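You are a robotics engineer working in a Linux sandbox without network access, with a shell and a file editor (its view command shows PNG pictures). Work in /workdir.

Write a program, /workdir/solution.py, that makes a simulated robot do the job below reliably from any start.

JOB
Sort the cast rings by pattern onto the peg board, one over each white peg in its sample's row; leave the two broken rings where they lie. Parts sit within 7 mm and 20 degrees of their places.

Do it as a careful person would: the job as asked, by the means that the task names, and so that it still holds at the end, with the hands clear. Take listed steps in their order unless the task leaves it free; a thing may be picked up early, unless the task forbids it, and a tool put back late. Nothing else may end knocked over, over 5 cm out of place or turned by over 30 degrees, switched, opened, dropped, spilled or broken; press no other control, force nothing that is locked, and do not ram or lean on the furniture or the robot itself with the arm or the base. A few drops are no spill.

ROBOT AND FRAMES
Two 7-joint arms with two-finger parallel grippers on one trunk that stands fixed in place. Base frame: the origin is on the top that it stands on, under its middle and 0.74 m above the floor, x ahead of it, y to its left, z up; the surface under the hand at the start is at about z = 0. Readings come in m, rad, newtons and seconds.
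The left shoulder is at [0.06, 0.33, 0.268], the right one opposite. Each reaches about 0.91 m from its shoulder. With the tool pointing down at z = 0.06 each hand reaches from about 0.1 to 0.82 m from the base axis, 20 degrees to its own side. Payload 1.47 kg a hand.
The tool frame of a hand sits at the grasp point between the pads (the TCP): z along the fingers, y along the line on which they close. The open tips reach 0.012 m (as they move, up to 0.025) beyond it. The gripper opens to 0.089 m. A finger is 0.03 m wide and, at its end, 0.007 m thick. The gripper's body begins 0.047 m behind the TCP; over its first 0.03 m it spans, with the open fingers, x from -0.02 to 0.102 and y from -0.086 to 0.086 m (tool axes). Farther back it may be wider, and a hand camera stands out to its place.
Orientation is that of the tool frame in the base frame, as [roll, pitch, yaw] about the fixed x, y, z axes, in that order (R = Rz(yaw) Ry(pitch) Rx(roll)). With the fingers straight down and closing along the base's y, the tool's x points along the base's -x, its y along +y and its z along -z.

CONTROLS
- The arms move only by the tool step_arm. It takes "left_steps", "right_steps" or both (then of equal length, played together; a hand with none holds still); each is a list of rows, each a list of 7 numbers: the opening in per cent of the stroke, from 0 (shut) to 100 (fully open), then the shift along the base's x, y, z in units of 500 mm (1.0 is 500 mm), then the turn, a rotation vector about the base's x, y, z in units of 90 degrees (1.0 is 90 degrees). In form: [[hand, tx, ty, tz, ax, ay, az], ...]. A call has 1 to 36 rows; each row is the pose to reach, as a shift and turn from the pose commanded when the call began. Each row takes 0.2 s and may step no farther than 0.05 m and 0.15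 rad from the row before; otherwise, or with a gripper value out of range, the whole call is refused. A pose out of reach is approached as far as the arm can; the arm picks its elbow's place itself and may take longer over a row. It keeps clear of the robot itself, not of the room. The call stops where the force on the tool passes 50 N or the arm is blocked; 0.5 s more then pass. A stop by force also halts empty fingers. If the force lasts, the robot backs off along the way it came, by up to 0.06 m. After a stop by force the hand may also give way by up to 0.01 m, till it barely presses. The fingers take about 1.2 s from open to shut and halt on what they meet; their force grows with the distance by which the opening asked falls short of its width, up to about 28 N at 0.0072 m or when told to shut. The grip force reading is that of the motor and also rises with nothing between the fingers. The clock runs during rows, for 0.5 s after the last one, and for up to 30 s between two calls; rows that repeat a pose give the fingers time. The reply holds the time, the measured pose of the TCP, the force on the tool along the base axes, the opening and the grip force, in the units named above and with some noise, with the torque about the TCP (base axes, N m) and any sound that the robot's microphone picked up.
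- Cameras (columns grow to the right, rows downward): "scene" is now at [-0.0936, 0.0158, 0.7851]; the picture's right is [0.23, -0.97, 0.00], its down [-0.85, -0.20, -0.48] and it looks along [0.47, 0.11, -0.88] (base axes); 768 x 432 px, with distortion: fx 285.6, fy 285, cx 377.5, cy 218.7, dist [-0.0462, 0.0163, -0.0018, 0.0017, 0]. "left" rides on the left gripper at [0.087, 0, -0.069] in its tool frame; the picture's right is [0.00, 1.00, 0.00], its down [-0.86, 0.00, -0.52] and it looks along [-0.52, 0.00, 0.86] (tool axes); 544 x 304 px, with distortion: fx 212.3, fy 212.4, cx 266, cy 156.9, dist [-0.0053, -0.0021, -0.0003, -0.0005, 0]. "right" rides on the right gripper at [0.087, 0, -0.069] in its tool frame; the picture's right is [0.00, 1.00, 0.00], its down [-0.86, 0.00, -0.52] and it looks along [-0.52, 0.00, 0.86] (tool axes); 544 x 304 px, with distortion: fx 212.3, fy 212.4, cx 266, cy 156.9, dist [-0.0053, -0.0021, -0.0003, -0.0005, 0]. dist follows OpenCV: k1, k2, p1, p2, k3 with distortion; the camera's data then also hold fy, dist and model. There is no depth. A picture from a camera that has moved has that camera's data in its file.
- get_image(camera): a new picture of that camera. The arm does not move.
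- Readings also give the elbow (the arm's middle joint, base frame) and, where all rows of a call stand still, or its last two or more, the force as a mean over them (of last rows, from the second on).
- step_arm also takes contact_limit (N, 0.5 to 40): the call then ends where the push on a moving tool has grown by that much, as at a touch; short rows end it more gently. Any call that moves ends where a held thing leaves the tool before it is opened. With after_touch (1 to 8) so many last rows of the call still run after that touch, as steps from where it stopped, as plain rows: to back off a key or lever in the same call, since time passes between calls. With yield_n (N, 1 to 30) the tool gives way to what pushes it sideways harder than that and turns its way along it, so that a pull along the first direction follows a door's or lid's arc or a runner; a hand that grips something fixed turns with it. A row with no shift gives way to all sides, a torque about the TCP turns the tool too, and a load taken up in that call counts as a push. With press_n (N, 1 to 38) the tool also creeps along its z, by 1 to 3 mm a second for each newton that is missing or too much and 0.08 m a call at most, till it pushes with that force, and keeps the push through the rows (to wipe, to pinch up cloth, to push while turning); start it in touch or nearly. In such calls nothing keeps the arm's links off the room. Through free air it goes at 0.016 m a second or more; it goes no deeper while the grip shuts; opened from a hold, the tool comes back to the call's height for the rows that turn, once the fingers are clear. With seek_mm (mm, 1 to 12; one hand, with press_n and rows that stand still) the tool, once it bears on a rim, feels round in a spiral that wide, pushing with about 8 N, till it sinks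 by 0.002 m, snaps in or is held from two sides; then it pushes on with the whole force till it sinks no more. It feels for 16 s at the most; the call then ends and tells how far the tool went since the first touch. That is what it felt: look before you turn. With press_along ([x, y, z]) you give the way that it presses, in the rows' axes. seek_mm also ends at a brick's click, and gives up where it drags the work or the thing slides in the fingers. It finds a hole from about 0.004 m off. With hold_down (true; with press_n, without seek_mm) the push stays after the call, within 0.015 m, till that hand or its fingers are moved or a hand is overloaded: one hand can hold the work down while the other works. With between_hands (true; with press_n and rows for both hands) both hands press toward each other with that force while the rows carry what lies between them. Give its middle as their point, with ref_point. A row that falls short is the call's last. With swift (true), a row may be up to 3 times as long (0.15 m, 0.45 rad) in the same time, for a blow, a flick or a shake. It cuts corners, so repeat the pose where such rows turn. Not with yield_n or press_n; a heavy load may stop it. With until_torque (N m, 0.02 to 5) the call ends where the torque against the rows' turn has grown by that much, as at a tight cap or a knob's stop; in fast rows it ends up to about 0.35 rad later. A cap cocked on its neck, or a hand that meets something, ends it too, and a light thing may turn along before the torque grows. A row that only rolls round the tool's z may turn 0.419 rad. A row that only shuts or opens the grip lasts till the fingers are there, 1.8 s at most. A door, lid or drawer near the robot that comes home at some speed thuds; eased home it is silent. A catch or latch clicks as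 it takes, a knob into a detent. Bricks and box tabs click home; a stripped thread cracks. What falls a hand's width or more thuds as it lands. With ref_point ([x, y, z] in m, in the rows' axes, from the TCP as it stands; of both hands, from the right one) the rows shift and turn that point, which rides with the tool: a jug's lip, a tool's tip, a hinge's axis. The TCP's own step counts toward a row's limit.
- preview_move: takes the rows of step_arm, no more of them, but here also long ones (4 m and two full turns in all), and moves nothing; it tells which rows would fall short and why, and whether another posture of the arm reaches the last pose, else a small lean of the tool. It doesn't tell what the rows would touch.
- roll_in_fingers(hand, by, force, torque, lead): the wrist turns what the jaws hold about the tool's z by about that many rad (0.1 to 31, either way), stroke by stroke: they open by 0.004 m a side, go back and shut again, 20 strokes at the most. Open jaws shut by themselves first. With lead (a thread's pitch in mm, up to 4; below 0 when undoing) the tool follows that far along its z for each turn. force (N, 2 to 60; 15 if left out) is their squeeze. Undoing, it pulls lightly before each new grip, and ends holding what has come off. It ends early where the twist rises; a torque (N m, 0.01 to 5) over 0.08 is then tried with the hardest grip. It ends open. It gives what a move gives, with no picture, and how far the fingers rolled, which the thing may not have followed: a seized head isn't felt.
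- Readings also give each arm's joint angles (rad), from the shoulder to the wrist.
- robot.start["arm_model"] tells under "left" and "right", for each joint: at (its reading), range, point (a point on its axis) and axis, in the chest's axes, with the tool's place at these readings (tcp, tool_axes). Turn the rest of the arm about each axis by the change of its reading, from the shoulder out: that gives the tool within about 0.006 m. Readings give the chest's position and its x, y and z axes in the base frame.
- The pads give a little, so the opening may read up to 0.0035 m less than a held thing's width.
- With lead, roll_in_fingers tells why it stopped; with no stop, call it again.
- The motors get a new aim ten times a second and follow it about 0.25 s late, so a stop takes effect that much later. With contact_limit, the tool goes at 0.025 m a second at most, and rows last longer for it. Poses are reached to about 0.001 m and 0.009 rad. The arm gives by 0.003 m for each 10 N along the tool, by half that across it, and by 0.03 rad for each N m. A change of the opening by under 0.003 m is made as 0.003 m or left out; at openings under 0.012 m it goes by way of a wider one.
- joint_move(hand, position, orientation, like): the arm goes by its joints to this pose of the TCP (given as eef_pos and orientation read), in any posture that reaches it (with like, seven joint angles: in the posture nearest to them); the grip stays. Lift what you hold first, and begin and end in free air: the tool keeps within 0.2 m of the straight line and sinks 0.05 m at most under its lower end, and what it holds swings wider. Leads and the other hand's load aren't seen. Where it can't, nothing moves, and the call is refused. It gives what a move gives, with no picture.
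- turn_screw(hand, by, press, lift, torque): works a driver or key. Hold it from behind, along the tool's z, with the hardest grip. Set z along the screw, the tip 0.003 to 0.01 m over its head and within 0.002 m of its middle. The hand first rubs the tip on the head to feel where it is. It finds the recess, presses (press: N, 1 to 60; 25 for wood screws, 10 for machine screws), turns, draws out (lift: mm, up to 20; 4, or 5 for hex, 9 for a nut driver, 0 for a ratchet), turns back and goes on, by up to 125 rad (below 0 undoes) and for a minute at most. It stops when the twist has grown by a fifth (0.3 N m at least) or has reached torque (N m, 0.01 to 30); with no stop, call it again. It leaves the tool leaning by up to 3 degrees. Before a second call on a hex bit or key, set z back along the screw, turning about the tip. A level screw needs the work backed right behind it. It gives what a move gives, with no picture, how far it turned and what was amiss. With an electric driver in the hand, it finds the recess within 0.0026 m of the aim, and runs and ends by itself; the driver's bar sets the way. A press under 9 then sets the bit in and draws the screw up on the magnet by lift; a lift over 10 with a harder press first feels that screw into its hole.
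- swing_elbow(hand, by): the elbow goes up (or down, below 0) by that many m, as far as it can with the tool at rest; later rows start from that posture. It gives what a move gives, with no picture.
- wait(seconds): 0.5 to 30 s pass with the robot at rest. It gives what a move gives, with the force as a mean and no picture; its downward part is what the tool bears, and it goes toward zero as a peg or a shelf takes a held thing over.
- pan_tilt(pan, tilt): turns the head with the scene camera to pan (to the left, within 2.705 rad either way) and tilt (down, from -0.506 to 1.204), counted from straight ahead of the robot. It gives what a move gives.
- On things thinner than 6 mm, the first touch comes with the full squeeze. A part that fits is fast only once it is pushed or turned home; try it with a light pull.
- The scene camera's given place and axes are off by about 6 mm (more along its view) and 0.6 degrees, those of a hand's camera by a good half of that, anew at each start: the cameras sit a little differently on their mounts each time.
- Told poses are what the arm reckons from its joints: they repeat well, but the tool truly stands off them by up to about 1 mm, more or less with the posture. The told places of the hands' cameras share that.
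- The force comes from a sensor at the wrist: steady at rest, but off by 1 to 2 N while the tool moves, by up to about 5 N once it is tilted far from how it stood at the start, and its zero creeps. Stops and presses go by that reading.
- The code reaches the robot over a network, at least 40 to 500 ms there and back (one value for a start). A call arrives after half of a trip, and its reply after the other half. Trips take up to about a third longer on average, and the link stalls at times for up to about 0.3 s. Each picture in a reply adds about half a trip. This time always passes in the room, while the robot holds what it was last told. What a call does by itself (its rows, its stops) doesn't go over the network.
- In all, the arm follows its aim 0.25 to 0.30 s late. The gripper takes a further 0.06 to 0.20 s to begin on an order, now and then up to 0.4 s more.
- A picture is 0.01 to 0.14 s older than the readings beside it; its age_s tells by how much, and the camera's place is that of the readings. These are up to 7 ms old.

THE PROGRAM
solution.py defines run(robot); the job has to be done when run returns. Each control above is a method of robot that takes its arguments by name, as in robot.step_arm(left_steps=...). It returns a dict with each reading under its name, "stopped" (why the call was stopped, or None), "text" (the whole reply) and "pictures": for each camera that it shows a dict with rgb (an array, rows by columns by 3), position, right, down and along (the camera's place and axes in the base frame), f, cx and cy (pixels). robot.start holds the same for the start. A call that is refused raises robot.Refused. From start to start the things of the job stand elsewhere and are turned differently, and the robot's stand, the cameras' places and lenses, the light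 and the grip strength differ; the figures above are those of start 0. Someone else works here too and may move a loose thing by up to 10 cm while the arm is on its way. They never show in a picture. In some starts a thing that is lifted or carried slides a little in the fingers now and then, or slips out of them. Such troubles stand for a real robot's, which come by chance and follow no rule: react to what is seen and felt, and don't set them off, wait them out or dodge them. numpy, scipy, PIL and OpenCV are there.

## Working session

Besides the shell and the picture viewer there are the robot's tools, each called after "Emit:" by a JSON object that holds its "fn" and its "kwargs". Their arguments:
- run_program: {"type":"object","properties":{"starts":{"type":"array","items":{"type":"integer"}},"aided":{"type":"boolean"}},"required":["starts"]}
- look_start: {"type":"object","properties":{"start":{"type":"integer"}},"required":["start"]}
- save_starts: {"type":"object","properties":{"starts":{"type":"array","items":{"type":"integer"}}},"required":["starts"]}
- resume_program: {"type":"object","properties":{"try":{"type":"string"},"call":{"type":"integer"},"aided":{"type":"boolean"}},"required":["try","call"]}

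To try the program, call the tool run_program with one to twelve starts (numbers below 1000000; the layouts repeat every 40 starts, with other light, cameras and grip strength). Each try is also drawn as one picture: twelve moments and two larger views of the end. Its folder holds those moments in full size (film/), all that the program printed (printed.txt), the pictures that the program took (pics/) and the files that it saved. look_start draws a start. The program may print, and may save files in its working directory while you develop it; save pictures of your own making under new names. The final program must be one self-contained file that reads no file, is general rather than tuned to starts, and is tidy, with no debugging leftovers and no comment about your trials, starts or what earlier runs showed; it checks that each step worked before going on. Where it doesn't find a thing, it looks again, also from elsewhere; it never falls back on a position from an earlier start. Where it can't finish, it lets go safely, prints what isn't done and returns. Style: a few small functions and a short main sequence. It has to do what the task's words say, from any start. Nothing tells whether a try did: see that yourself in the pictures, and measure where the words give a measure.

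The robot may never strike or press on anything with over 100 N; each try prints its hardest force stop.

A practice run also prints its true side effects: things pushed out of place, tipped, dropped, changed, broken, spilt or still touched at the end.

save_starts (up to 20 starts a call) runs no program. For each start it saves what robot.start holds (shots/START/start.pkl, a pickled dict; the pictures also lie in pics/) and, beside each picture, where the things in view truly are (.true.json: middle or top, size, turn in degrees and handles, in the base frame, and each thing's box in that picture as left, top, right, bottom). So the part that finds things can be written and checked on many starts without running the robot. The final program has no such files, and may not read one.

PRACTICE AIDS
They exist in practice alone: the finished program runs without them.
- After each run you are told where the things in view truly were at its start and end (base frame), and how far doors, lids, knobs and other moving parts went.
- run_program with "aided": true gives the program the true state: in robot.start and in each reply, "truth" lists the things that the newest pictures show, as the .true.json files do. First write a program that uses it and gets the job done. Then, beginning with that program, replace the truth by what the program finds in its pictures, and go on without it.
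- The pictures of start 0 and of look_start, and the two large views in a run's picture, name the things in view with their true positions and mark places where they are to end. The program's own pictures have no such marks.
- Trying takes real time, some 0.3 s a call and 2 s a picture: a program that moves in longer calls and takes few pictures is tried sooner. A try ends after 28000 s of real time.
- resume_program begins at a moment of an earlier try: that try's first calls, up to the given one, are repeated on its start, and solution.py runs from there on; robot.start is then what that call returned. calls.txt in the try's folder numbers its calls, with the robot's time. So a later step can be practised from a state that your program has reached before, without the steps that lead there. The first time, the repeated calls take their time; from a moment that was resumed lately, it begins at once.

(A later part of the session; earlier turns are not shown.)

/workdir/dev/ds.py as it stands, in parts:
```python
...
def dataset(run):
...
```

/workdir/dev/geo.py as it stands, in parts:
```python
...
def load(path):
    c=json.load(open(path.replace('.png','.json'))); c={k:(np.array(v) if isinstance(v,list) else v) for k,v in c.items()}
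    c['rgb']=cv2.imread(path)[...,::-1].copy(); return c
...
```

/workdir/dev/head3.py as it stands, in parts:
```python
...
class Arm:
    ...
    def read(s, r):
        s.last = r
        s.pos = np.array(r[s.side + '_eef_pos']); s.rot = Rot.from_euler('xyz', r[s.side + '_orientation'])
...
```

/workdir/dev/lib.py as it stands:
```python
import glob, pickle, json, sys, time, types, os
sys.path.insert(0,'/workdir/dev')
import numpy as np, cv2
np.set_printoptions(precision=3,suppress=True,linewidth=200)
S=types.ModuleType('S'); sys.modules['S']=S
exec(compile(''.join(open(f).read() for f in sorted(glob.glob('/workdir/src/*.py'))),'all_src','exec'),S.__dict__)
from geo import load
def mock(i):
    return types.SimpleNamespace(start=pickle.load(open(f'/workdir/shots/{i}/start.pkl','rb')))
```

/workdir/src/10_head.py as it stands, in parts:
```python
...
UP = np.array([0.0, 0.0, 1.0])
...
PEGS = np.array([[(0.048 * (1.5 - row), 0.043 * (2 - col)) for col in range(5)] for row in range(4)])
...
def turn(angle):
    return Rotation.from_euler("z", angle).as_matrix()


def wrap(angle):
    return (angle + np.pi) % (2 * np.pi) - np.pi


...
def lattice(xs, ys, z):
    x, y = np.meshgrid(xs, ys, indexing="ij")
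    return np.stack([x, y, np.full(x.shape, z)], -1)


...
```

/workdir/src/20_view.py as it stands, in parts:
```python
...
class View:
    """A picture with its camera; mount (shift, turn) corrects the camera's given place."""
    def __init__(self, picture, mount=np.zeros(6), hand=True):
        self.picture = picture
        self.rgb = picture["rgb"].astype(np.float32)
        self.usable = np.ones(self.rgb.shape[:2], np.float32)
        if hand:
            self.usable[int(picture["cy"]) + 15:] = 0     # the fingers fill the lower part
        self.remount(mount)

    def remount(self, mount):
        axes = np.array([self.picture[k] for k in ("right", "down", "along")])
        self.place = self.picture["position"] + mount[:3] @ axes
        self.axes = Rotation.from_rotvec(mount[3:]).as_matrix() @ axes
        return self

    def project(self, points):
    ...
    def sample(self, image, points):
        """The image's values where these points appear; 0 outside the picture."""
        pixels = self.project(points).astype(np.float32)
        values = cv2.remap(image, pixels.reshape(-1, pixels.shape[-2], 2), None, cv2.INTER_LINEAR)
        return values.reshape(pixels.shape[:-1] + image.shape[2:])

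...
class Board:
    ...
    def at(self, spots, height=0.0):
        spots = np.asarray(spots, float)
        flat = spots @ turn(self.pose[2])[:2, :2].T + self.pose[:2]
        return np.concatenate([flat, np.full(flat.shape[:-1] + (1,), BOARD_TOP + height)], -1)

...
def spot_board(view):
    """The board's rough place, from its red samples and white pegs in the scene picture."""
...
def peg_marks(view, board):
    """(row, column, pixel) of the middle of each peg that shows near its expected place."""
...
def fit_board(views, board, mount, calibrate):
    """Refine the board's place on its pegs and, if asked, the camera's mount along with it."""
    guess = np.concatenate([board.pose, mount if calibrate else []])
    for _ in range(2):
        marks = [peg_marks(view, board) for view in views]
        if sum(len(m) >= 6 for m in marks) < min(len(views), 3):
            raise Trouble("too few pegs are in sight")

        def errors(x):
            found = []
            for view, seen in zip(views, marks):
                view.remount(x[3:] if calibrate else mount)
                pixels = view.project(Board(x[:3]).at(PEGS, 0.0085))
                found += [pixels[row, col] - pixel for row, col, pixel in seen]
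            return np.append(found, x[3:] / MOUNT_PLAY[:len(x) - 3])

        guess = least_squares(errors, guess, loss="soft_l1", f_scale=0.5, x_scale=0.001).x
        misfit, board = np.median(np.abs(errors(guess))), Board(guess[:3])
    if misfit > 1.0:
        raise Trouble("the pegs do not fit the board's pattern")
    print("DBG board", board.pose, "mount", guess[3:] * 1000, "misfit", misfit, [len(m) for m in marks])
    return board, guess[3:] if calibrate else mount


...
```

View /workdir/dev/v1.png

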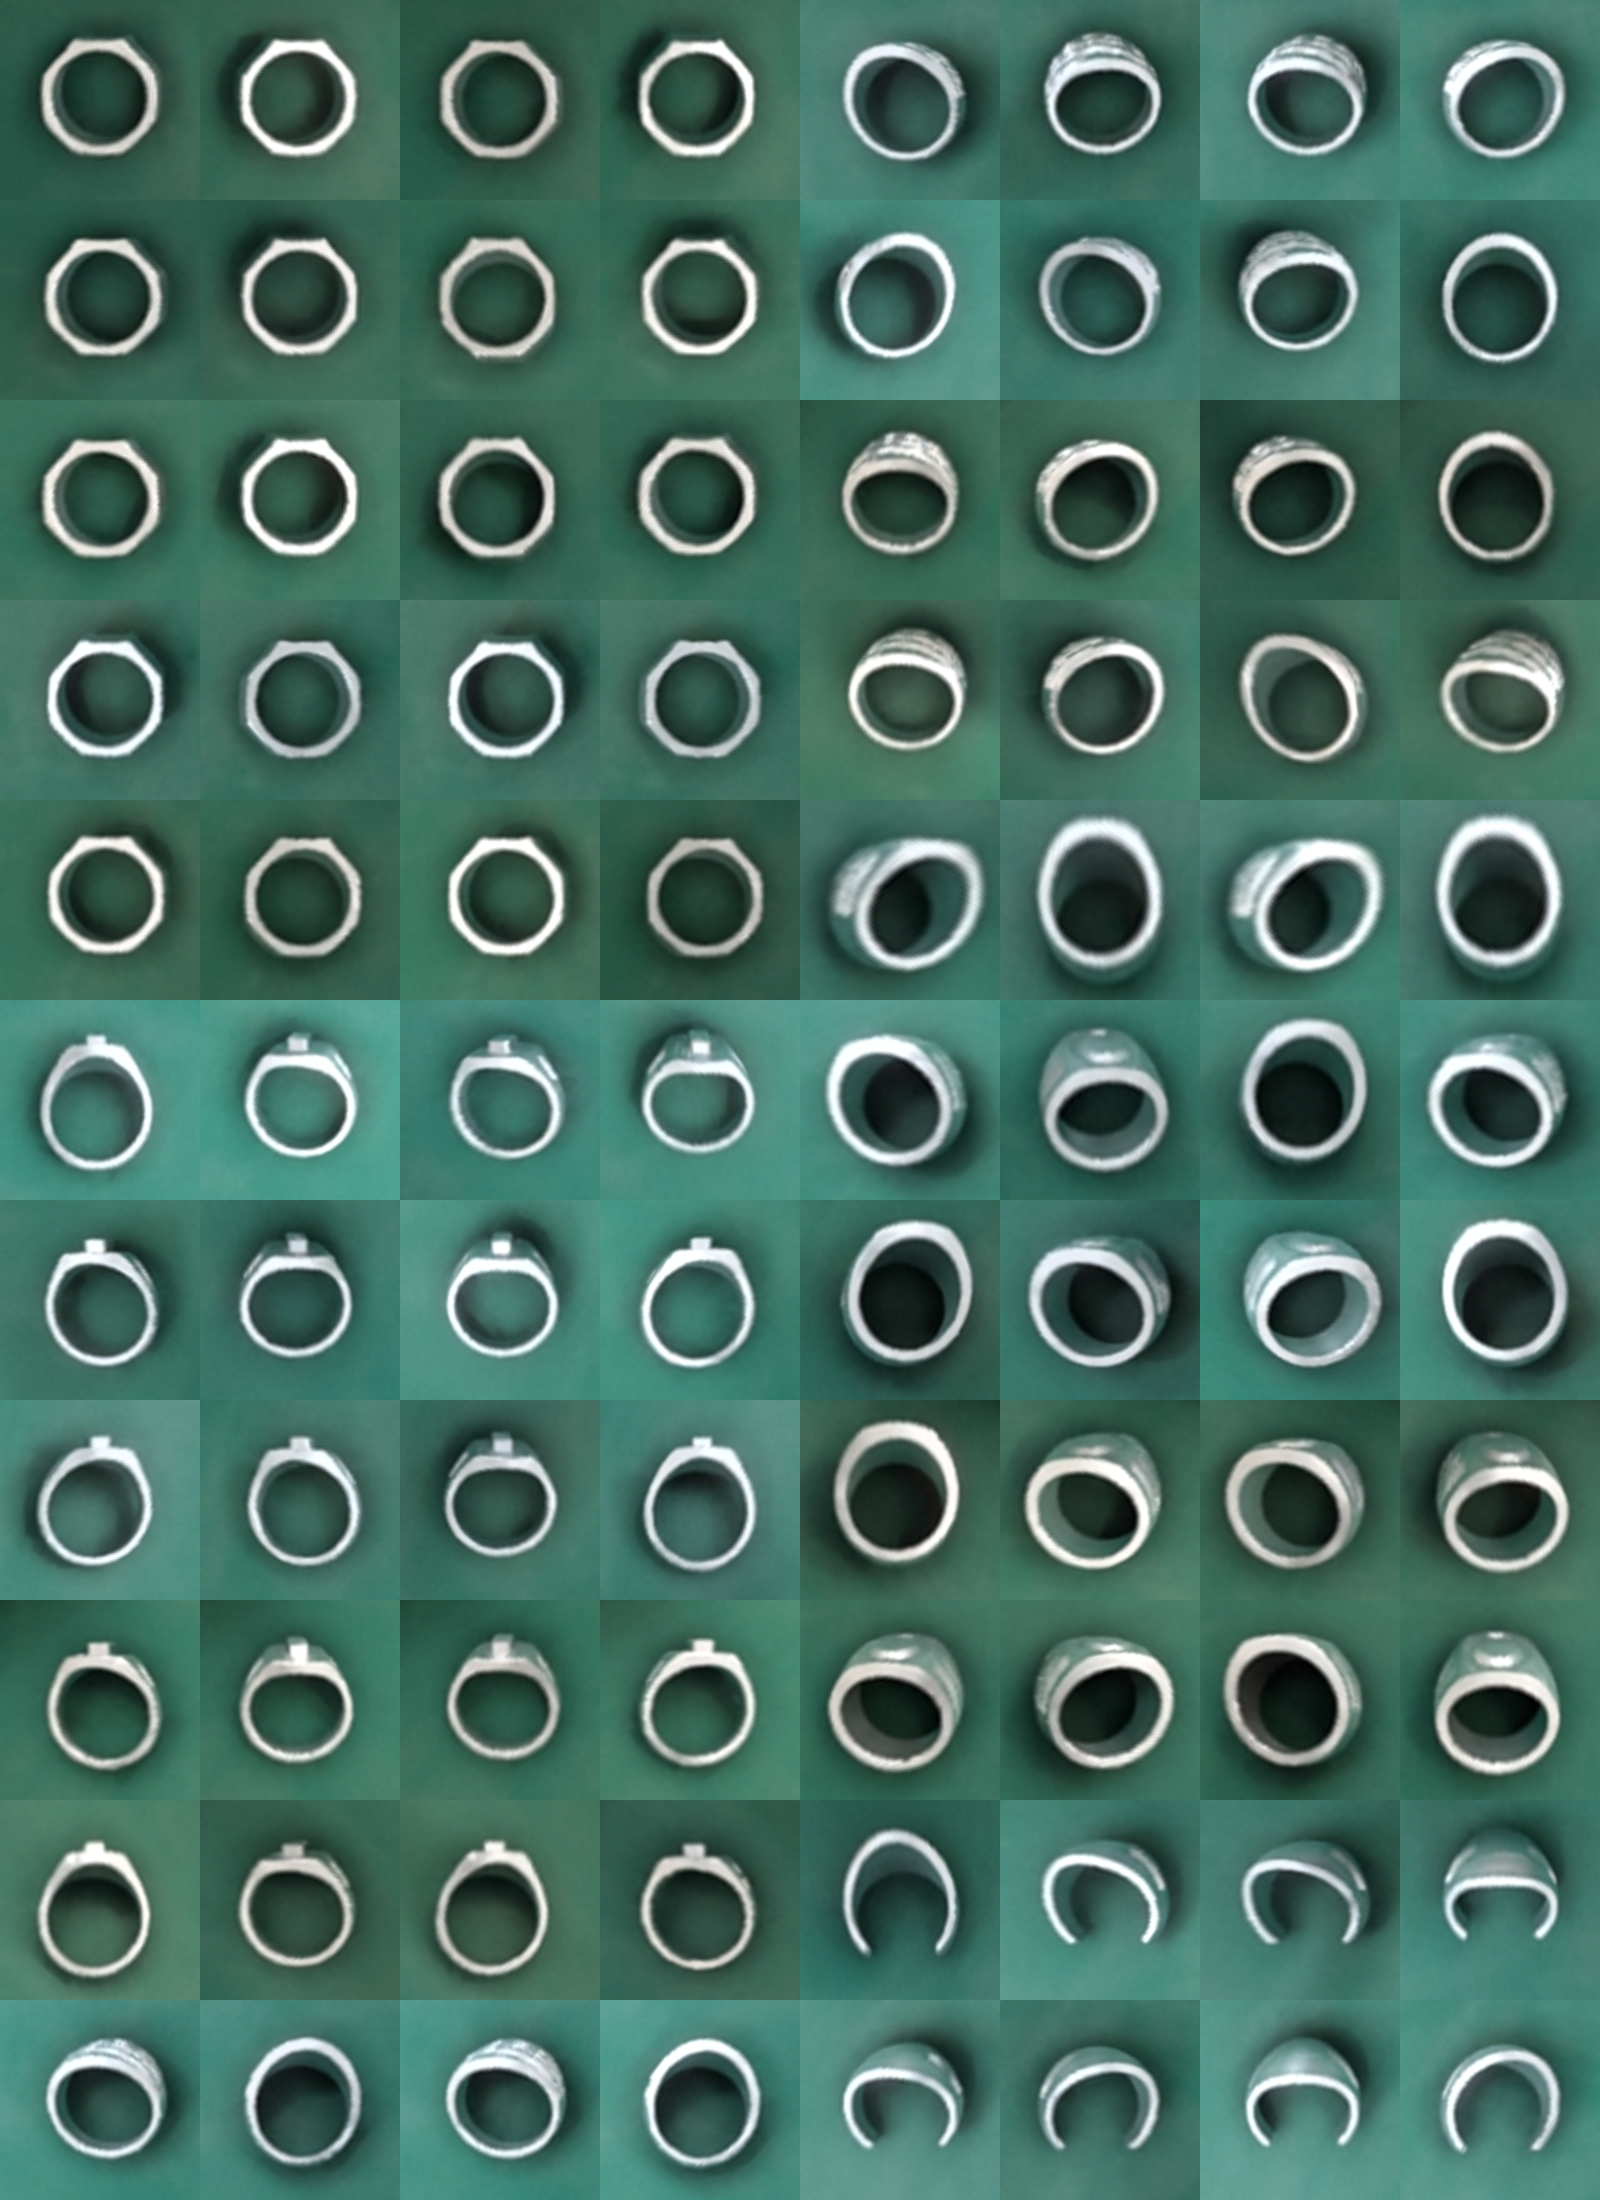

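Emit:
{"fn": "run_program", "kwargs": {"starts": [0,9,16], "aided": true}}

```text
start 0: the program ran to its end; ended at 365 s after 274 calls; force stops 0; side effects: none; picture: runs/011_start0/film.png
truly, at the start (base frame, m): cast band ring middle [0.292, 0.382, 0.003], turned -49.0 degrees; cast band ring middle [0.152, 0.359, 0.003], turned -86.0 degrees; cast band ring middle [0.215, 0.33, 0.003], turned 28.0 degrees; cast band ring middle [0.434, 0.254, 0.003], turned -1.0 degrees; cast band ring middle [0.534, 0.321, 0.003], turned -108.0 degrees; cast signet ring middle [0.174, 0.155, 0.003], turned 176.0 degrees; cast signet ring middle [0.545, -0.298, 0.003], turned 77.0 degrees; cast signet ring middle [0.397, -0.319, 0.003], turned -20.0 degrees; cast signet ring middle [0.53, -0.235, 0.003], turned -71.0 degrees; cast signet ring middle [0.233, 0.133, 0.003], turned -127.0 degrees; cast ribbed ring middle [0.339, 0.193, 0.004], turned -3.0 degrees; cast ribbed ring middle [0.41, -0.21, 0.004], turned 139.0 degrees; cast ribbed ring middle [0.484, 0.178, 0.004], turned -123.0 degrees; cast ribbed ring middle [0.192, -0.222, 0.004], turned 167.0 degrees; cast ribbed ring middle [0.44, -0.265, 0.004], turned -50.0 degrees; cast oval ring middle [0.264, -0.21, 0.006], turned -136.0 degrees
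truly, at the end (base frame, m): cast band ring middle [0.215, 0.33, 0.003], turned 28.0 degrees; cast band ring middle [0.434, 0.254, 0.003], turned -1.0 degrees; cast band ring middle [0.534, 0.321, 0.003], turned -108.0 degrees; cast signet ring middle [0.174, 0.155, 0.003], turned 176.0 degrees; cast signet ring middle [0.545, -0.298, 0.003], turned 77.0 degrees; cast signet ring middle [0.397, -0.319, 0.003], turned -20.0 degrees; cast signet ring middle [0.53, -0.235, 0.003], turned -71.0 degrees; cast signet ring middle [0.233, 0.133, 0.003], turned -127.0 degrees; cast ribbed ring middle [0.339, 0.193, 0.004], turned -3.0 degrees; cast ribbed ring middle [0.41, -0.21, 0.004], turned 139.0 degrees; cast ribbed ring middle [0.484, 0.178, 0.004], turned -123.0 degrees; cast ribbed ring middle [0.192, -0.222, 0.004], turned 167.0 degrees; cast ribbed ring middle [0.44, -0.265, 0.004], turned -50.0 degrees; cast oval ring middle [0.264, -0.21, 0.006], turned -136.0 degrees; cast oval ring middle [0.458, -0.202, 0.006], turned 166.0 degrees; cast oval ring middle [0.302, -0.267, 0.006], turned -158.0 degrees
 [ 0.6  -0.36  0.  ] 75 20
DBG search [0.24 0.32 0.  ] 73 20
DBG search [0.52 0.32 0.  ] 57 21
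DBG search [ 0.24 -0.44  0.  ] 48 21
DBG search [ 0.52 -0.44  0.  ] 45 21
DBG search [0.16 0.32 0.  ] 36 21
DBG walls 0.7350000000000008 0.545000000000001
22 rings 14.33773444
[ 0.1902 -0.2234  0.    ] [np.float64(0.12), np.float64(0.121), np.float64(0.12), np.float64(0.12)]
[ 0.2699 -0.2128  0.    ] [np.float64(0.12), np.float64(0.12), np.float64(0.11), np.float64(0.111)]
[ 0.3016 -0.2703  0.    ] [np.float64(0.12), np.float64(0.121), np.float64(0.121), np.float64(0.121)]
[ 0.3465 -0.2065  0.    ] [np.float64(0.121), np.float64(0.121), np.float64(0.121), np.float64(0.121)]
[ 0.3651 -0.2644  0.    ] [np.float64(0.12), np.float64(0.121), np.float64(0.121), np.float64(0.12)]
[ 0.3976 -0.3176  0.    ] [np.float64(0.121), np.float64(0.121), np.float64(0.121), np.float64(0.12)]
[ 0.4082 -0.208   0.    ] [np.float64(0.121), np.float64(0.121), np.float64(0.121), np.float64(0.12)]
[ 0.4404 -0.2655  0.    ] [np.float64(0.121), np.float64(0.121), np.float64(0.121), np.float64(0.121)]
[ 0.4582 -0.1981  0.    ] [np.float64(0.121), np.float64(0.12), np.float64(0.121), np.float64(0.121)]
[ 0.5446 -0.2998  0.    ] [np.float64(0.121), np.float64(0.122), np.float64(0.121), np.float64(0.121)]
[ 0.5292 -0.2361  0.    ] [np.float64(0.12), np.float64(0.12), np.float64(0.121), np.float64(0.121)]
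[0.4805 0.1777 0.    ] [np.float64(0.117), np.float64(0.118), np.float64(0.117), np.float64(0.117)]
[0.5272 0.317  0.    ] [np.float64(0.117), np.float64(0.117), np.float64(0.117), np.float64(0.118)]
[0.4137 0.1826 0.    ] [np.float64(0.118), np.float64(0.117), np.float64(0.117), np.float64(0.117)]
[0.433 0.254 0.   ] [np.float64(0.117), np.float64(0.118), np.float64(0.118), np.float64(0.117)]
[0.3397 0.1924 0.    ] [np.float64(0.117), np.float64(0.117), np.float64(0.118), np.float64(0.117)]
[0.291  0.3824 0.    ] [np.float64(0.118), np.float64(0.117), np.float64(0.106), np.float64(0.106)]
[0.2844 0.2919 0.    ] [np.float64(0.117), np.float64(0.117), np.float64(0.106), np.float64(0.106)]
[0.2165 0.3254 0.    ] [np.float64(0.148), np.float64(0.148), np.float64(0.148), np.float64(0.148)]
[0.1511 0.3596 0.    ] [np.float64(0.189), np.float64(0.189), np.float64(0.188), np.float64(0.188)]
[0.2322 0.1333 0.    ] [np.float64(0.117), np.float64(0.118), np.float64(0.107), np.float64(0.106)]
[0.1731 0.1558 0.    ] [np.float64(0.105), np.float64(0.106), np.float64(0.117), np.float64(0.117)]
22.325251112

start 9: the program ran to its end; ended at 313 s after 252 calls; force stops 0; side effects: none; picture: runs/011_start9/film.png
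truly, at the start (base frame, m): cast band ring middle [0.268, 0.333, 0.003], turned 9.0 degrees; cast band ring middle [0.21, 0.253, 0.003], turned -161.0 degrees; cast band ring middle [0.044, 0.219, 0.003], turned 147.0 degrees; cast band ring middle [0.367, 0.288, 0.003], turned 74.0 degrees; cast band ring middle [0.456, 0.248, 0.003], turned -141.0 degrees; cast signet ring middle [0.12, 0.195, 0.003], turned -175.0 degrees; cast signet ring middle [0.395, -0.329, 0.003], turned 101.0 degrees; cast signet ring middle [0.128, -0.217, 0.003], turned 2.0 degrees; cast signet ring middle [0.387, -0.284, 0.003], turned -88.0 degrees; cast signet ring middle [0.368, 0.195, 0.003], turned -128.0 degrees; cast ribbed ring middle [0.142, 0.114, 0.004], turned 46.0 degrees; cast ribbed ring middle [0.322, -0.213, 0.004], turned 128.0 degrees; cast ribbed ring middle [0.267, 0.184, 0.004], turned -104.0 degrees; cast ribbed ring middle [0.17, -0.37, 0.004], turned 162.0 degrees; cast ribbed ring middle [0.339, -0.271, 0.004], turned -36.0 degrees; cast oval ring middle [0.142, -0.161, 0.006], turned -150.0 degrees
truly, at the end (base frame, m): cast band ring middle [0.268, 0.333, 0.003], turned 9.0 degrees; cast band ring middle [0.21, 0.253, 0.003], turned -161.0 degrees; cast band ring middle [0.044, 0.219, 0.003], turned 147.0 degrees; cast signet ring middle [0.12, 0.195, 0.003], turned -175.0 degrees; cast signet ring middle [0.395, -0.329, 0.003], turned 101.0 degrees; cast signet ring middle [0.128, -0.217, 0.003], turned 2.0 degrees; cast signet ring middle [0.387, -0.284, 0.003], turned -88.0 degrees; cast ribbed ring middle [0.142, 0.114, 0.004], turned 46.0 degrees; cast ribbed ring middle [0.322, -0.213, 0.004], turned 128.0 degrees; cast ribbed ring middle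 [0.267, 0.184, 0.004], turned -104.0 degrees; cast ribbed ring middle [0.17, -0.37, 0.004], turned 162.0 degrees; cast ribbed ring middle [0.339, -0.271, 0.004], turned -36.0 degrees; cast oval ring middle [0.142, -0.161, 0.006], turned -150.0 degrees; cast oval ring middle [0.379, -0.21, 0.006], turned 159.0 degrees; cast oval ring middle [0.3, -0.327, 0.006], turned -151.0 degrees; cast oval ring middle [0.181, 0.331, 0.006], turned -77.0 degrees
] 115 16
DBG search [ 0.4  -0.32  0.  ] 105 18
DBG search [ 0.04 -0.24  0.  ] 93 19
DBG search [ 0.36 -0.36  0.  ] 90 19
DBG search [0.28 0.28 0.  ] 86 19
DBG search [0.16 0.28 0.  ] 66 21
DBG walls 0.6350000000000007 0.545000000000001
22 rings 11.692644181
[ 0.1381 -0.1598  0.    ] [np.float64(0.153), np.float64(0.153), np.float64(0.155), np.float64(0.155)]
[ 0.1288 -0.2173  0.    ] [np.float64(0.155), np.float64(0.156), np.float64(0.155), np.float64(0.156)]
[ 0.1699 -0.3699  0.    ] [np.float64(0.173), np.float64(0.172), np.float64(0.173), np.float64(0.172)]
[ 0.2462 -0.2052  0.    ] [np.float64(0.11), np.float64(0.111), np.float64(0.112), np.float64(0.11)]
[ 0.2647 -0.2631  0.    ] [np.float64(0.111), np.float64(0.11), np.float64(0.124), np.float64(0.124)]
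[ 0.3007 -0.3288  0.    ] [np.float64(0.124), np.float64(0.124), np.float64(0.126), np.float64(0.126)]
[ 0.3209 -0.2061  0.    ] [np.float64(0.124), np.float64(0.124), np.float64(0.124), np.float64(0.123)]
[ 0.3397 -0.2692  0.    ] [np.float64(0.124), np.float64(0.124), np.float64(0.124), np.float64(0.124)]
[ 0.3947 -0.3302  0.    ] [np.float64(0.124), np.float64(0.124), np.float64(0.124), np.float64(0.124)]
[ 0.3865 -0.2853  0.    ] [np.float64(0.124), np.float64(0.124), np.float64(0.124), np.float64(0.124)]
[ 0.379  -0.2112  0.    ] [np.float64(0.123), np.float64(0.124), np.float64(0.124), np.float64(0.124)]
[0.4533 0.2497 0.    ] [np.float64(0.115), np.float64(0.115), np.float64(0.116), np.float64(0.116)]
[0.367  0.1965 0.    ] [np.float64(0.116), np.float64(0.115), np.float64(0.115), np.float64(0.115)]
[0.3648 0.2888 0.    ] [np.float64(0.115), np.float64(0.115), np.float64(0.116), np.float64(0.115)]
[0.3143 0.199  0.    ] [np.float64(0.115), np.float64(0.116), np.float64(0.115), np.float64(0.115)]
[0.2655 0.3338 0.    ] [np.float64(0.115), np.float64(0.115), np.float64(0.116), np.float64(0.116)]
[0.2645 0.1832 0.    ] [np.float64(0.115), np.float64(0.116), np.float64(0.115), np.float64(0.115)]
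[0.2092 0.2516 0.    ] [np.float64(0.146), np.float64(0.145), np.float64(0.131), np.float64(0.13)]
[0.1794 0.3326 0.    ] [np.float64(0.167), np.float64(0.167), np.float64(0.167), np.float64(0.167)]
[0.1195 0.1964 0.    ] [np.float64(0.145), np.float64(0.145), np.float64(0.145), np.float64(0.145)]
[0.0425 0.2199 0.    ] [np.float64(0.126), np.float64(0.126), np.float64(0.126), np.float64(0.125)]
[0.1445 0.1103 0.    ] [np.float64(0.115), np.float64(0.115), np.float64(0.105), np.float64(0.105)]
19.159845376

start 16: the program crashed; ended at 38 s after 18 calls; force stops 0; side effects: none; picture: runs/011_start16/film.png
truly, at the start (base frame, m): cast band ring middle [0.362, 0.314, 0.003], turned -7.0 degrees; cast band ring middle [0.217, 0.228, 0.003], turned -109.0 degrees; cast band ring middle [0.332, 0.191, 0.003], turned -131.0 degrees; cast band ring middle [0.423, 0.296, 0.003], turned -115.0 degrees; cast band ring middle [0.657, 0.223, 0.003], turned -103.0 degrees; cast signet ring middle [0.232, 0.095, 0.003], turned -137.0 degrees; cast signet ring middle [0.509, -0.331, 0.003], turned 86.0 degrees; cast signet ring middle [0.276, -0.282, 0.003], turned -3.0 degrees; cast signet ring middle [0.48, -0.268, 0.003], turned -62.0 degrees; cast signet ring middle [0.276, 0.246, 0.003], turned -116.0 degrees; cast ribbed ring middle [0.224, 0.149, 0.004], turned 5.0 degrees; cast ribbed ring middle [0.403, -0.207, 0.004], turned 134.0 degrees; cast ribbed ring middle [0.528, 0.202, 0.004], turned -118.0 degrees; cast ribbed ring middle [0.226, -0.34, 0.004], turned -180.0 degrees; cast ribbed ring middle [0.418, -0.264, 0.004], turned -42.0 degrees; cast oval ring middle [0.205, -0.266, 0.006], turned -118.0 degrees
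truly, at the end (base frame, m): cast band ring middle [0.362, 0.314, 0.003], turned -7.0 degrees; cast band ring middle [0.217, 0.228, 0.003], turned -109.0 degrees; cast band ring middle [0.332, 0.191, 0.003], turned -131.0 degrees; cast band ring middle [0.423, 0.296, 0.003], turned -115.0 degrees; cast band ring middle [0.657, 0.223, 0.003], turned -103.0 degrees; cast signet ring middle [0.232, 0.095, 0.003], turned -137.0 degrees; cast signet ring middle [0.509, -0.331, 0.003], turned 86.0 degrees; cast signet ring middle [0.276, -0.282, 0.003], turned -3.0 degrees; cast signet ring middle [0.48, -0.268, 0.003], turned -62.0 degrees; cast signet ring middle [0.276, 0.246, 0.003], turned -116.0 degrees; cast ribbed ring middle [0.224, 0.149, 0.004], turned 5.0 degrees; cast ribbed ring middle [0.403, -0.207, 0.004], turned 134.0 degrees; cast ribbed ring middle [0.528, 0.202, 0.004], turned -118.0 degrees; cast ribbed ring middle [0.226, -0.34, 0.004], turned -180.0 degrees; cast ribbed ring middle [0.418, -0.264, 0.004], turned -42.0 degrees; cast oval ring middle [0.205, -0.266, 0.006], turned -118.0 degrees
DBG walls 0.7550000000000008 0.5350000000000013
Traceback (most recent call last):
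  File "solution.py", line 589, in run
    prepare(w)
    ~~~~~~~^^^
  File "solution.py", line 509, in prepare
    world.board, arm.mount = fit_board(views, world.board, arm.mount, calibrate=True)
                             ~~~~~~~~~^^^^^^^^^^^^^^^^^^^^^^^^^^^^^^^^^^^^^^^^^^^^^^^
  File "solution.py", line 177, in fit_board
    raise Trouble("too few pegs are in sight")
<run_path>.Trouble: too few pegs are in sight
```

```bash
cd /workdir && python - <<'E'
import json,glob,collections
c=collections.Counter()
for f in glob.glob('shots/*/pics/*.true.json'):
    for t in json.load(open(f))['things']:
        c[(t['name'],tuple(t.get('size',())),t.get('tilt'))]+=1
for k,v in sorted(c.items(),key=str): print(k,v)
E
```

```text
('cast band ring', (0.023, 0.023, 0.006), 1) 297
('cast oval ring', (0.025, 0.024, 0.016), 10) 75
('cast ribbed ring', (0.023, 0.022, 0.012), 10) 288
('cast signet ring', (0.026, 0.022, 0.01), 8) 300
```

```bash
cd /workdir && cat > dev/a.py <<'E'
from lib import *
r='runs/011_start16/pics/'
B=S.spot_board(S.View(load(sorted(glob.glob(r+'*scene.png'))[-1]),hand=False)); print(B)
ims=[]
for f in sorted(glob.glob(r+'*left.png'))[1:]:
    v=S.View(load(f)); m=S.peg_marks(v,B); print(f,len(m))
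    im=cv2.resize(v.picture['rgb'][...,::-1],None,fx=1.5,fy=1.5)
    for uv in v.project(B.at(S.PEGS,0.0085)).reshape(-1,2): cv2.circle(im,tuple((uv*1.5).astype(int)),2,(0,0,255),-1)
    for _,_,uv in m: cv2.circle(im,tuple((uv*1.5).astype(int)),2,(0,255,0),-1)
    ims.append(im)
cv2.imwrite('dev/v1.png',np.vstack([np.hstack(ims[i:i+2]) for i in range(0,6,2)]))
E
python dev/a.py
```

```text
Board(pose=array([ 0.394, -0.057,  0.   ]))
runs/011_start16/pics/011_left.png 1
runs/011_start16/pics/013_left.png 0
runs/011_start16/pics/015_left.png 12
runs/011_start16/pics/018_left.png 8
runs/011_start16/pics/020_left.png 0
runs/011_start16/pics/023_left.png 0
```

View /workdir/dev/v1.png

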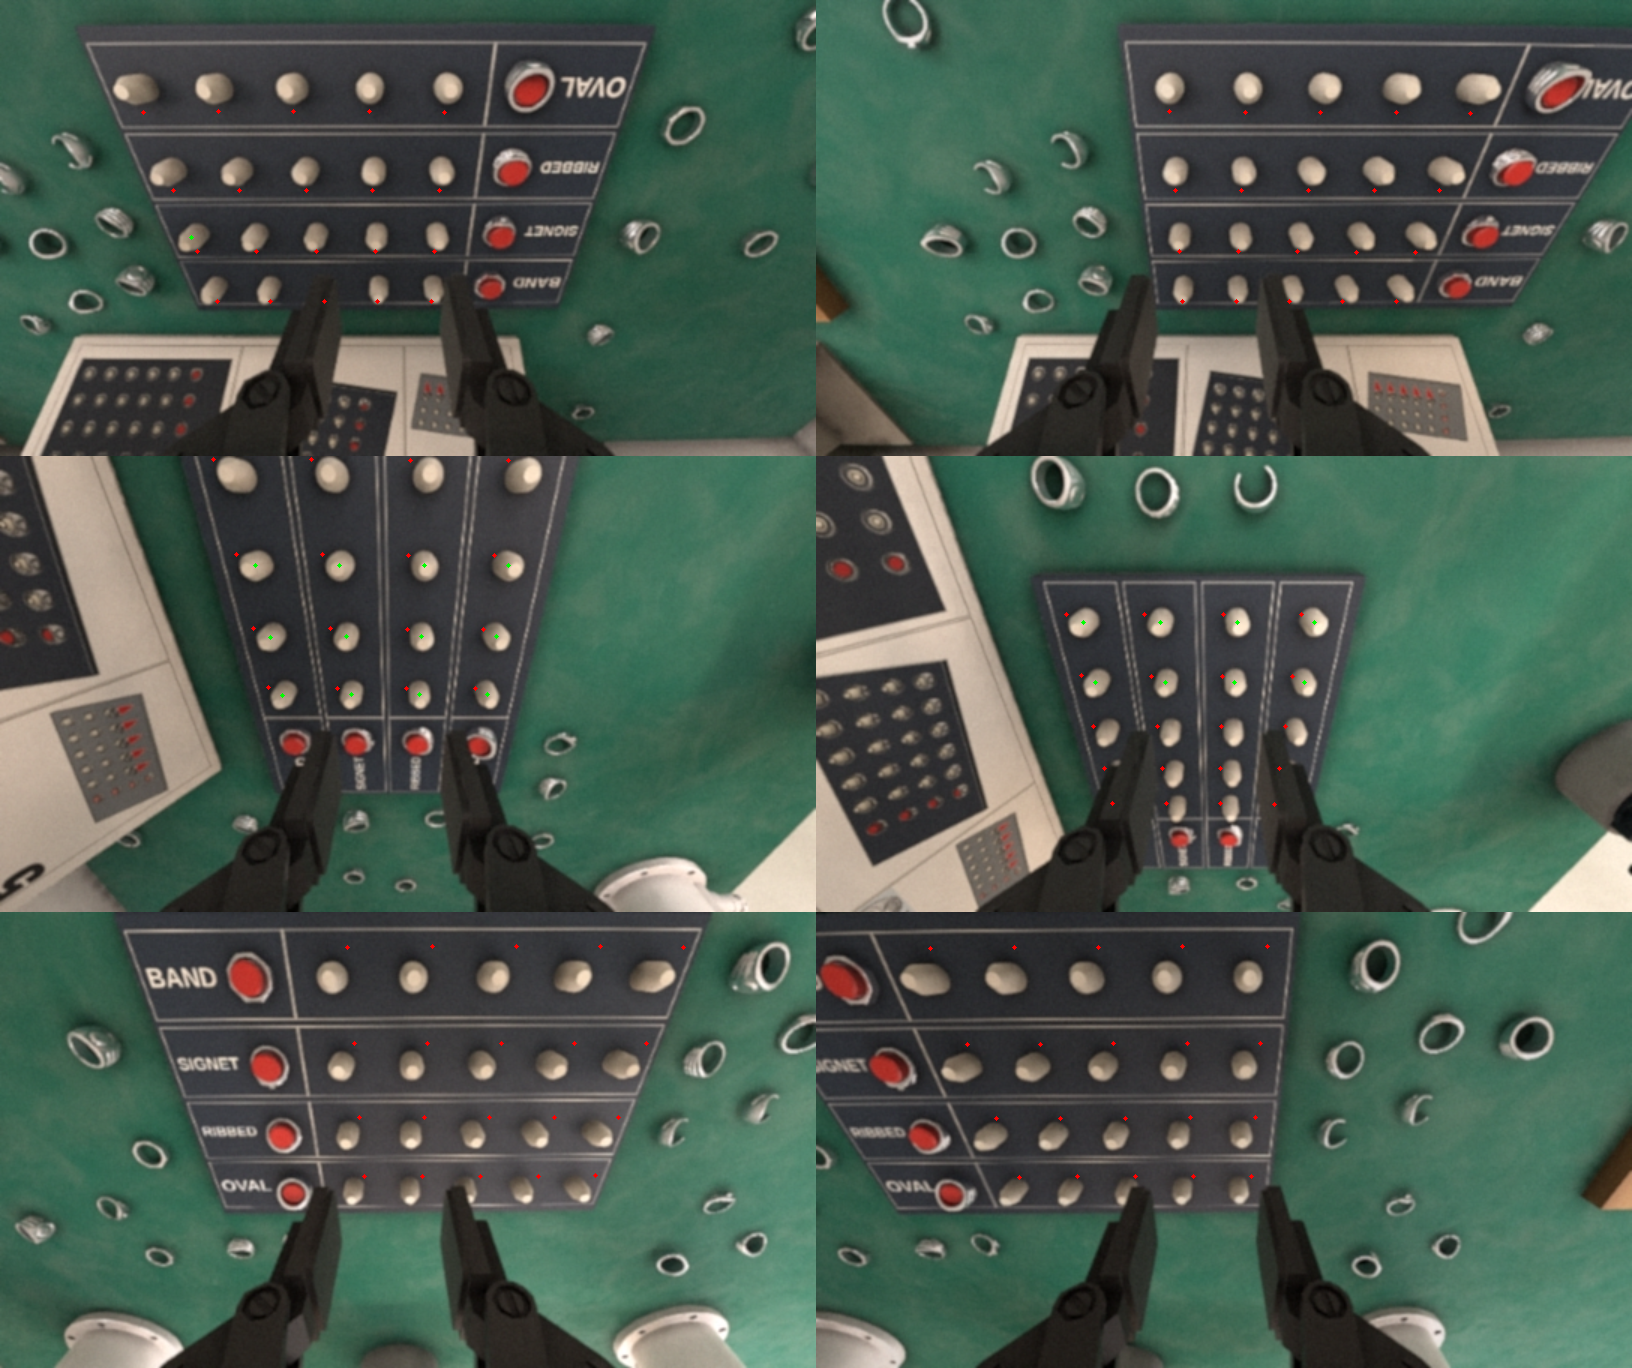

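```bash
cd /workdir && python - <<'E'
p='src/20_view.py'; s=open(p).read()
s=s.replace('''    guess = np.concatenate([board.pose, mount if calibrate else []])
''','''    shifts = lattice(*[np.arange(-0.027, 0.028, 0.003)] * 2, 0).reshape(-1, 3)
    tops = board.at(PEGS.reshape(-1, 2), 0.0085) + shifts[:, None]
    white = sum(view.sample(cv2.GaussianBlur(view.rgb.min(2), (0, 0), 3) * view.usable, tops).sum(1) for view in views)
    board = Board(board.pose + shifts[white.argmax()])
    guess = np.concatenate([board.pose, mount if calibrate else []])
''')
open(p,'w').write(s)
E
cat > dev/a.py <<'E'
from lib import *
r='runs/011_start16/pics/'
B=S.spot_board(S.View(load(sorted(glob.glob(r+'*scene.png'))[-1]),hand=False)); print(B)
views=[S.View(load(f)) for f in sorted(glob.glob(r+'*left.png'))[1:]]
for d in ([0,0,0],[0.01,0.01,0.02],[0.005,-0.02,-0.02],[-0.03,0,0]):
    for v in views: v.remount(np.zeros(6))
    S.fit_board(views,S.Board(B.pose+d),np.zeros(6),True)
E
python dev/a.py; grep -h "DBG board" runs/01[01]*/printed.txt
```

```text
Board(pose=array([ 0.394, -0.057,  0.   ]))
DBG board [ 0.381 -0.052  0.002] mount [ 3.133  0.447 -0.288 -3.544 -5.536 -3.505] misfit 0.14412334584249464 [15, 15, 12, 8, 15, 15]
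DBG board [ 0.381 -0.052  0.002] mount [ 3.122  0.479 -0.282 -3.695 -5.577 -3.523] misfit 0.14715072902437498 [15, 15, 12, 8, 15, 15]
DBG board [ 0.381 -0.052  0.002] mount [ 3.131  0.465 -0.288 -3.63  -5.54  -3.529] misfit 0.14386155759417818 [15, 15, 12, 8, 15, 15]
DBG board [ 0.381 -0.052  0.002] mount [ 3.133  0.447 -0.288 -3.544 -5.536 -3.505] misfit 0.14412334865504306 [15, 15, 12, 8, 15, 15]
DBG board [ 0.3306 -0.1024 -0.0012] mount [ 0.4989  2.2254 -4.37   -4.0995 -1.3541 -2.4946] misfit 0.18654458007161168 [12, 14, 12, 8, 15, 15]
DBG board [ 0.3297 -0.1017  0.0012] mount [ 1.9152  0.8687  6.1141 -8.4363 -0.0959  1.9484] misfit 0.1757617340569979 [10, 10, 8, 12, 10, 12]
DBG board [ 0.3796 -0.0517  0.0004] mount [-0.3414 -1.1862  4.1089 -1.481   4.4266  3.3876] misfit 0.2241021656181713 [10, 10, 12, 8, 15, 15]
DBG board [ 0.3795 -0.0527 -0.    ] mount [ 2.6926  4.8049  3.0707 -3.4158 -1.3185  2.9318] misfit 0.1949990253914341 [10, 10, 8, 12, 10, 10]
DBG board [ 0.2789 -0.0509  0.003 ] mount [-0.6199  0.3982  7.3669  0.1062  8.5427 -1.4109] misfit 0.19525410291488043 [10, 10, 12, 8, 10, 10]
DBG board [ 0.2801 -0.0536 -0.0015] mount [-1.0036 -1.0921 -4.1825 -0.555   5.4688  2.6843] misfit 0.18245057548894295 [10, 10, 8, 12, 15, 15]
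```

```bash
cd /workdir && cat > dev/learn.py <<'E'
# free-form estimate of each kind's rim: multi-view mean brightness in (angle, radius, height)
from ds import *
D=sum((dataset(r) for r in ('runs/010_start5','runs/011_start0','runs/011_start9')),[])
print(len(D),[d['kind'] for d in D].count(None))
th=np.radians(np.arange(0,181,15)); r=np.arange(6,16,0.1); z=np.arange(0,20,0.1)
tiles=[]
for kind in ('band','signet','ribbed','oval','broken'):
    acc=np.zeros((len(th),len(z),len(r))); n=0
    for d in D:
        if d['kind']!=kind: continue
        for v in d['views']:
            R=v.rgb[...,0]
            for sg in (1,-1):
                P=np.stack(np.broadcast_arrays(r[None,None]*np.cos(th)[:,None,None],sg*r[None,None]*np.sin(th)[:,None,None],z[None,:,None]),-1)/1000
                P=P@S.turn(d['yaw']).T+d['centre']*(1,1,0)
                a=v.sample(np.ascontiguousarray(R),P); lo,hi=np.percentile(a,(20,98)); acc+=np.log(np.clip((a-lo)/(hi-lo),0.08,1.2)); n+=1
    acc=np.exp(acc/n)
    print(kind,[(int(np.degrees(t)),round(r[np.unravel_index(a.argmax(),a.shape)[1]],1),round(z[np.unravel_index(a.argmax(),a.shape)[0]],1)) for t,a in zip(th,acc)])
    tiles.append(np.hstack([a[::-1] for a in acc]))
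cv2.imwrite('dev/v1.png',np.clip(np.vstack(tiles)*255,0,255))
E
python dev/learn.py | sed 's/np.float64//g'
```

```text
66 0
band [(0, (10.5), (6.1)), (14, (10.5), (5.5)), (29, (10.5), (5.6)), (45, (10.4), (6.2)), (59, (10.5), (6.2)), (75, (10.4), (5.9)), (90, (10.5), (5.6)), (105, (10.7), (5.5)), (119, (10.7), (5.8)), (135, (10.6), (5.5)), (150, (11.0), (4.8)), (165, (10.7), (4.9)), (180, (10.5), (5.2))]
signet [(0, (10.6), (6.1)), (14, (8.9), (9.0)), (29, (9.4), (8.1)), (45, (9.3), (6.9)), (59, (9.4), (6.4)), (75, (9.8), (5.7)), (90, (10.2), (5.6)), (105, (10.6), (5.0)), (119, (11.1), (4.1)), (135, (11.4), (3.8)), (150, (11.6), (3.5)), (165, (11.8), (3.0)), (180, (11.9), (2.9))]
ribbed [(0, (9.3), (11.3)), (14, (9.3), (11.3)), (29, (9.6), (10.4)), (45, (10.0), (9.3)), (59, (10.3), (8.1)), (75, (10.6), (6.9)), (90, (10.4), (5.9)), (105, (10.5), (5.1)), (119, (10.6), (4.9)), (135, (10.7), (4.6)), (150, (10.7), (4.2)), (165, (10.8), (3.9)), (180, (10.8), (3.8))]
oval [(0, (8.6), (16.0)), (14, (8.7), (16.0)), (29, (9.1), (15.5)), (45, (9.4), (15.1)), (59, (9.8), (14.1)), (75, (10.1), (13.2)), (90, (10.5), (12.0)), (105, (11.0), (10.8)), (119, (11.3), (9.9)), (135, (11.6), (9.0)), (150, (11.7), (8.4)), (165, (11.9), (8.1)), (180, (11.9), (7.9))]
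broken [(0, (6.9), (12.5)), (14, (7.0), (12.4)), (29, (7.3), (11.5)), (45, (7.5), (11.5)), (59, (8.5), (9.6)), (75, (9.3), (8.4)), (90, (10.0), (7.4)), (105, (10.8), (6.2)), (119, (11.4), (5.4)), (135, (12.0), (4.6)), (150, (11.6), (0.0)), (165, (12.6), (15.5)), (180, (15.8), (19.9))][ WARN:0@16.326] global loadsave.cpp:1063 imwrite_ Unsupported depth image for selected encoder is fallbacked to CV_8U.
```

```bash
cd /workdir && cat > src/30_rings.py <<'E'
# ---------------------------------------------------------------- the rings

# Each pattern from head to tail, in mm: hole radius, outer radii and half widths.
SHAPES = {
    "band": (9.4, (11.6, 12.8, 11.4, 12.3, 11.4, 12.3, 11.4, 12.3, 11.4), (3, 3, 3, 3, 3)),
    "signet": (9.4, (11.5, 12, 11.5, 11, 11, 11, 11, 11, 11), (4.7, 3.6, 2.6, 1.7, 1.5)),
    "ribbed": (9.4, (12, 12, 11.5, 11.3, 11.2, 11.2, 11.2, 11.2, 11.2), (5.7, 4.3, 2.3, 2.1, 1.9)),
    "oval": (9.4, (12.5, 12.5, 12.2, 12, 11.8, 11.8, 11.8, 11.8, 11.8), (8, 7.5, 6, 4.5, 4)),
    "broken": (9.4, (11.2, 11.2, 11, 11, 11, 11, 11, 11, 11), (6, 5, 3.5, 2, 1.5))}


def rim_template(kind, shape=None):
    """Points on and beside the bright upper rim of a ring lying with its head along x, and their shades."""
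    hole, outline, halves = SHAPES[kind] if shape is None else shape
    angle, radius = (a.ravel() for a in np.meshgrid(np.radians(np.arange(-180, 180, 7.5)), np.arange(8, 16, 0.5)))
    x, y = radius * np.cos(angle), radius * np.sin(angle)
    outer, z = (np.interp(np.abs(angle), np.linspace(0, np.pi, len(table)), table) for table in (outline, halves))
    inside = np.minimum(radius - hole, outer - radius)
    near = inside > -1.5
    if kind == "signet":
        nub = np.minimum(1.6 - np.abs(y), 1.5 - np.abs(x - 13.2))
        z, inside, near = np.where(nub > inside, 1.6, z), np.maximum(inside, nub), near | (nub > -1.5)
    if kind == "broken":
        inside = np.minimum(inside, (2.4 - np.abs(angle)) * radius)
    tilt = Rotation.from_euler("y", np.arctan((halves[-1] - halves[0]) / 22))
    points = tilt.apply(np.column_stack([x, y, z])) + (0, 0, (halves[0] + halves[-1]) / 2)
    shades = np.clip(0.5 + inside / 1.2, 0, 1)
    return points[near] / 1000, shades[near]


def likeness(views, kind, poses, template=None):
    """How well (-1 to 1) the pictures show this kind of ring at each pose (x, y, z, head)."""
    points, shades = rim_template(kind) if template is None else template
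    points = points @ turn(poses[:, 3]).transpose(0, 2, 1) + poses[:, None, :3]
    shades = (shades - shades.mean()) / shades.std()
    seen = np.array([view.sample(view.red, points) for view in views])
    return (seen @ shades / len(shades) / (seen.std(2) + 1)).mean(0)


def climb(score, start, steps, rounds=9):
    """The best value of a score near a start, and where it is, by ever finer steps."""
    moves = np.array(list(itertools.product(*[(-s, 0, s) if s else (0,) for s in steps])))
    for k in range(rounds):
        tries = start + moves * 0.7 ** k
        values = score(tries)
        start = tries[values.argmax()]
    return values.max(), start


E
sed -i 's/        self.usable = np.ones(self.rgb.shape\[:2\], np.float32)/        self.red = self.rgb[..., 0].copy()\n&/' src/20_view.py
python - <<'E'
p='/workdir/src/10_head.py'; s=open(p).read()
s=s.replace('''    return Rotation.from_euler("z", angle).as_matrix()''','''    return Rotation.from_rotvec(np.multiply.outer(angle, UP)).as_matrix()''')
open(p,'w').write(s)
E
cat > dev/learn.py <<'E'
from ds import *
from scipy.optimize import minimize
D=sum((dataset(r) for r in sys.argv[1:]),[])
for kind in S.SHAPES:
    R=[d for d in D if d['kind']==kind]
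    hole,ol,hv=S.SHAPES[kind]; x=np.r_[hole,ol,hv]
    for d in R: d['pose']=np.r_[d['centre'][:2],0,d['yaw']]
    sh=lambda x:(x[0],x[1:10],x[10:])
    for it in range(3):
        T=S.rim_template(kind,sh(x))
        for d in R:
            d['s'],d['pose']=S.climb(lambda p:S.likeness(d['views'],kind,p,T),d['pose'],(0.001,0.001,0,0.05),12)
        def f(x):
            T=S.rim_template(kind,sh(x))
            return -np.mean([S.likeness(d['views'],kind,d['pose'][None],T)[0] for d in R])
        best=f(x)
        for step in (0.3,0.15,0.1,0.05):
            for i in range(len(x)):
                for sg in (1,-1):
                    while True:
                        y=x.copy(); y[i]+=sg*step; v=f(y)
                        if v<best-1e-5: x,best=y,v
                        else: break
    off=np.array([S.turn(-d['yaw'])[:2,:2]@(d['pose'][:2]-d['centre'][:2]) for d in R])*1000
    print(kind,x.round(2),'score',-best.round(3),'min',min(d['s'] for d in R).round(3))
    print('   off',off.mean(0),off.std(0),'yaw err',np.degrees([S.wrap(d['pose'][3]-d['yaw']) for d in R]).round(0))
E
time python dev/learn.py runs/010_start5 runs/011_start0 runs/011_start9
```

```text
band [ 9.45 11.7  12.65 11.55 12.05 11.55 12.05 11.55 12.05 11.55  2.9   2.4   2.45  2.35  2.5 ] score 0.923 min 0.884
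   off [-0.243 -0.057] [0.873 0.965] yaw err [-0. -0.  0. -1. -1. -1. -1. -0.  0.  0.  0.  1.  0. -1.  0.]
signet [ 9.45 12.6  12.75 11.95 11.35 11.5  11.55 11.5  11.5  11.5   4.7   2.    1.1   1.25  1.25] score 0.867 min 0.81
   off [-1.372 -0.251] [0.703 0.719] yaw err [-4. -1. -1. -2. -0. -1. -3. -3. -1.  3. -1.  2. -2. -2. -0.]
ribbed [ 9.45 12.   12.   12.45 12.   11.55 11.25 11.2  11.2  11.2   6.    3.45  2.    1.85  1.85] score 0.832 min 0.757
   off [-0.341  0.028] [0.524 0.778] yaw err [-1.  2.  2. -2. -4.  5.  3. -4.  3. -4. -5.  3. -2. -4. -3.]
oval [ 9.45 12.5  13.2  12.5  12.   11.95 11.7  11.75 11.8  11.8   8.3   7.    4.9   4.25  4.  ] score 0.867 min 0.823
   off [-0.672  0.041] [0.6   0.628] yaw err [-1.  2.  2. -1. -3. -1.  2.  4. -2.  0.  1. -1. -1.  1.  1.]
broken [ 9.45 11.5  11.5  11.45 11.3  11.25 11.3  11.2  14.   12.5   6.55  4.4   2.15  2.1   1.45] score 0.875 min 0.814
   off [-2.137  0.146] [0.78  0.383] yaw err [ 0.  2.  1.  1.  1. -1.]
real	0m15.128s
user	0m14.138s
sys	0m1.180s
```

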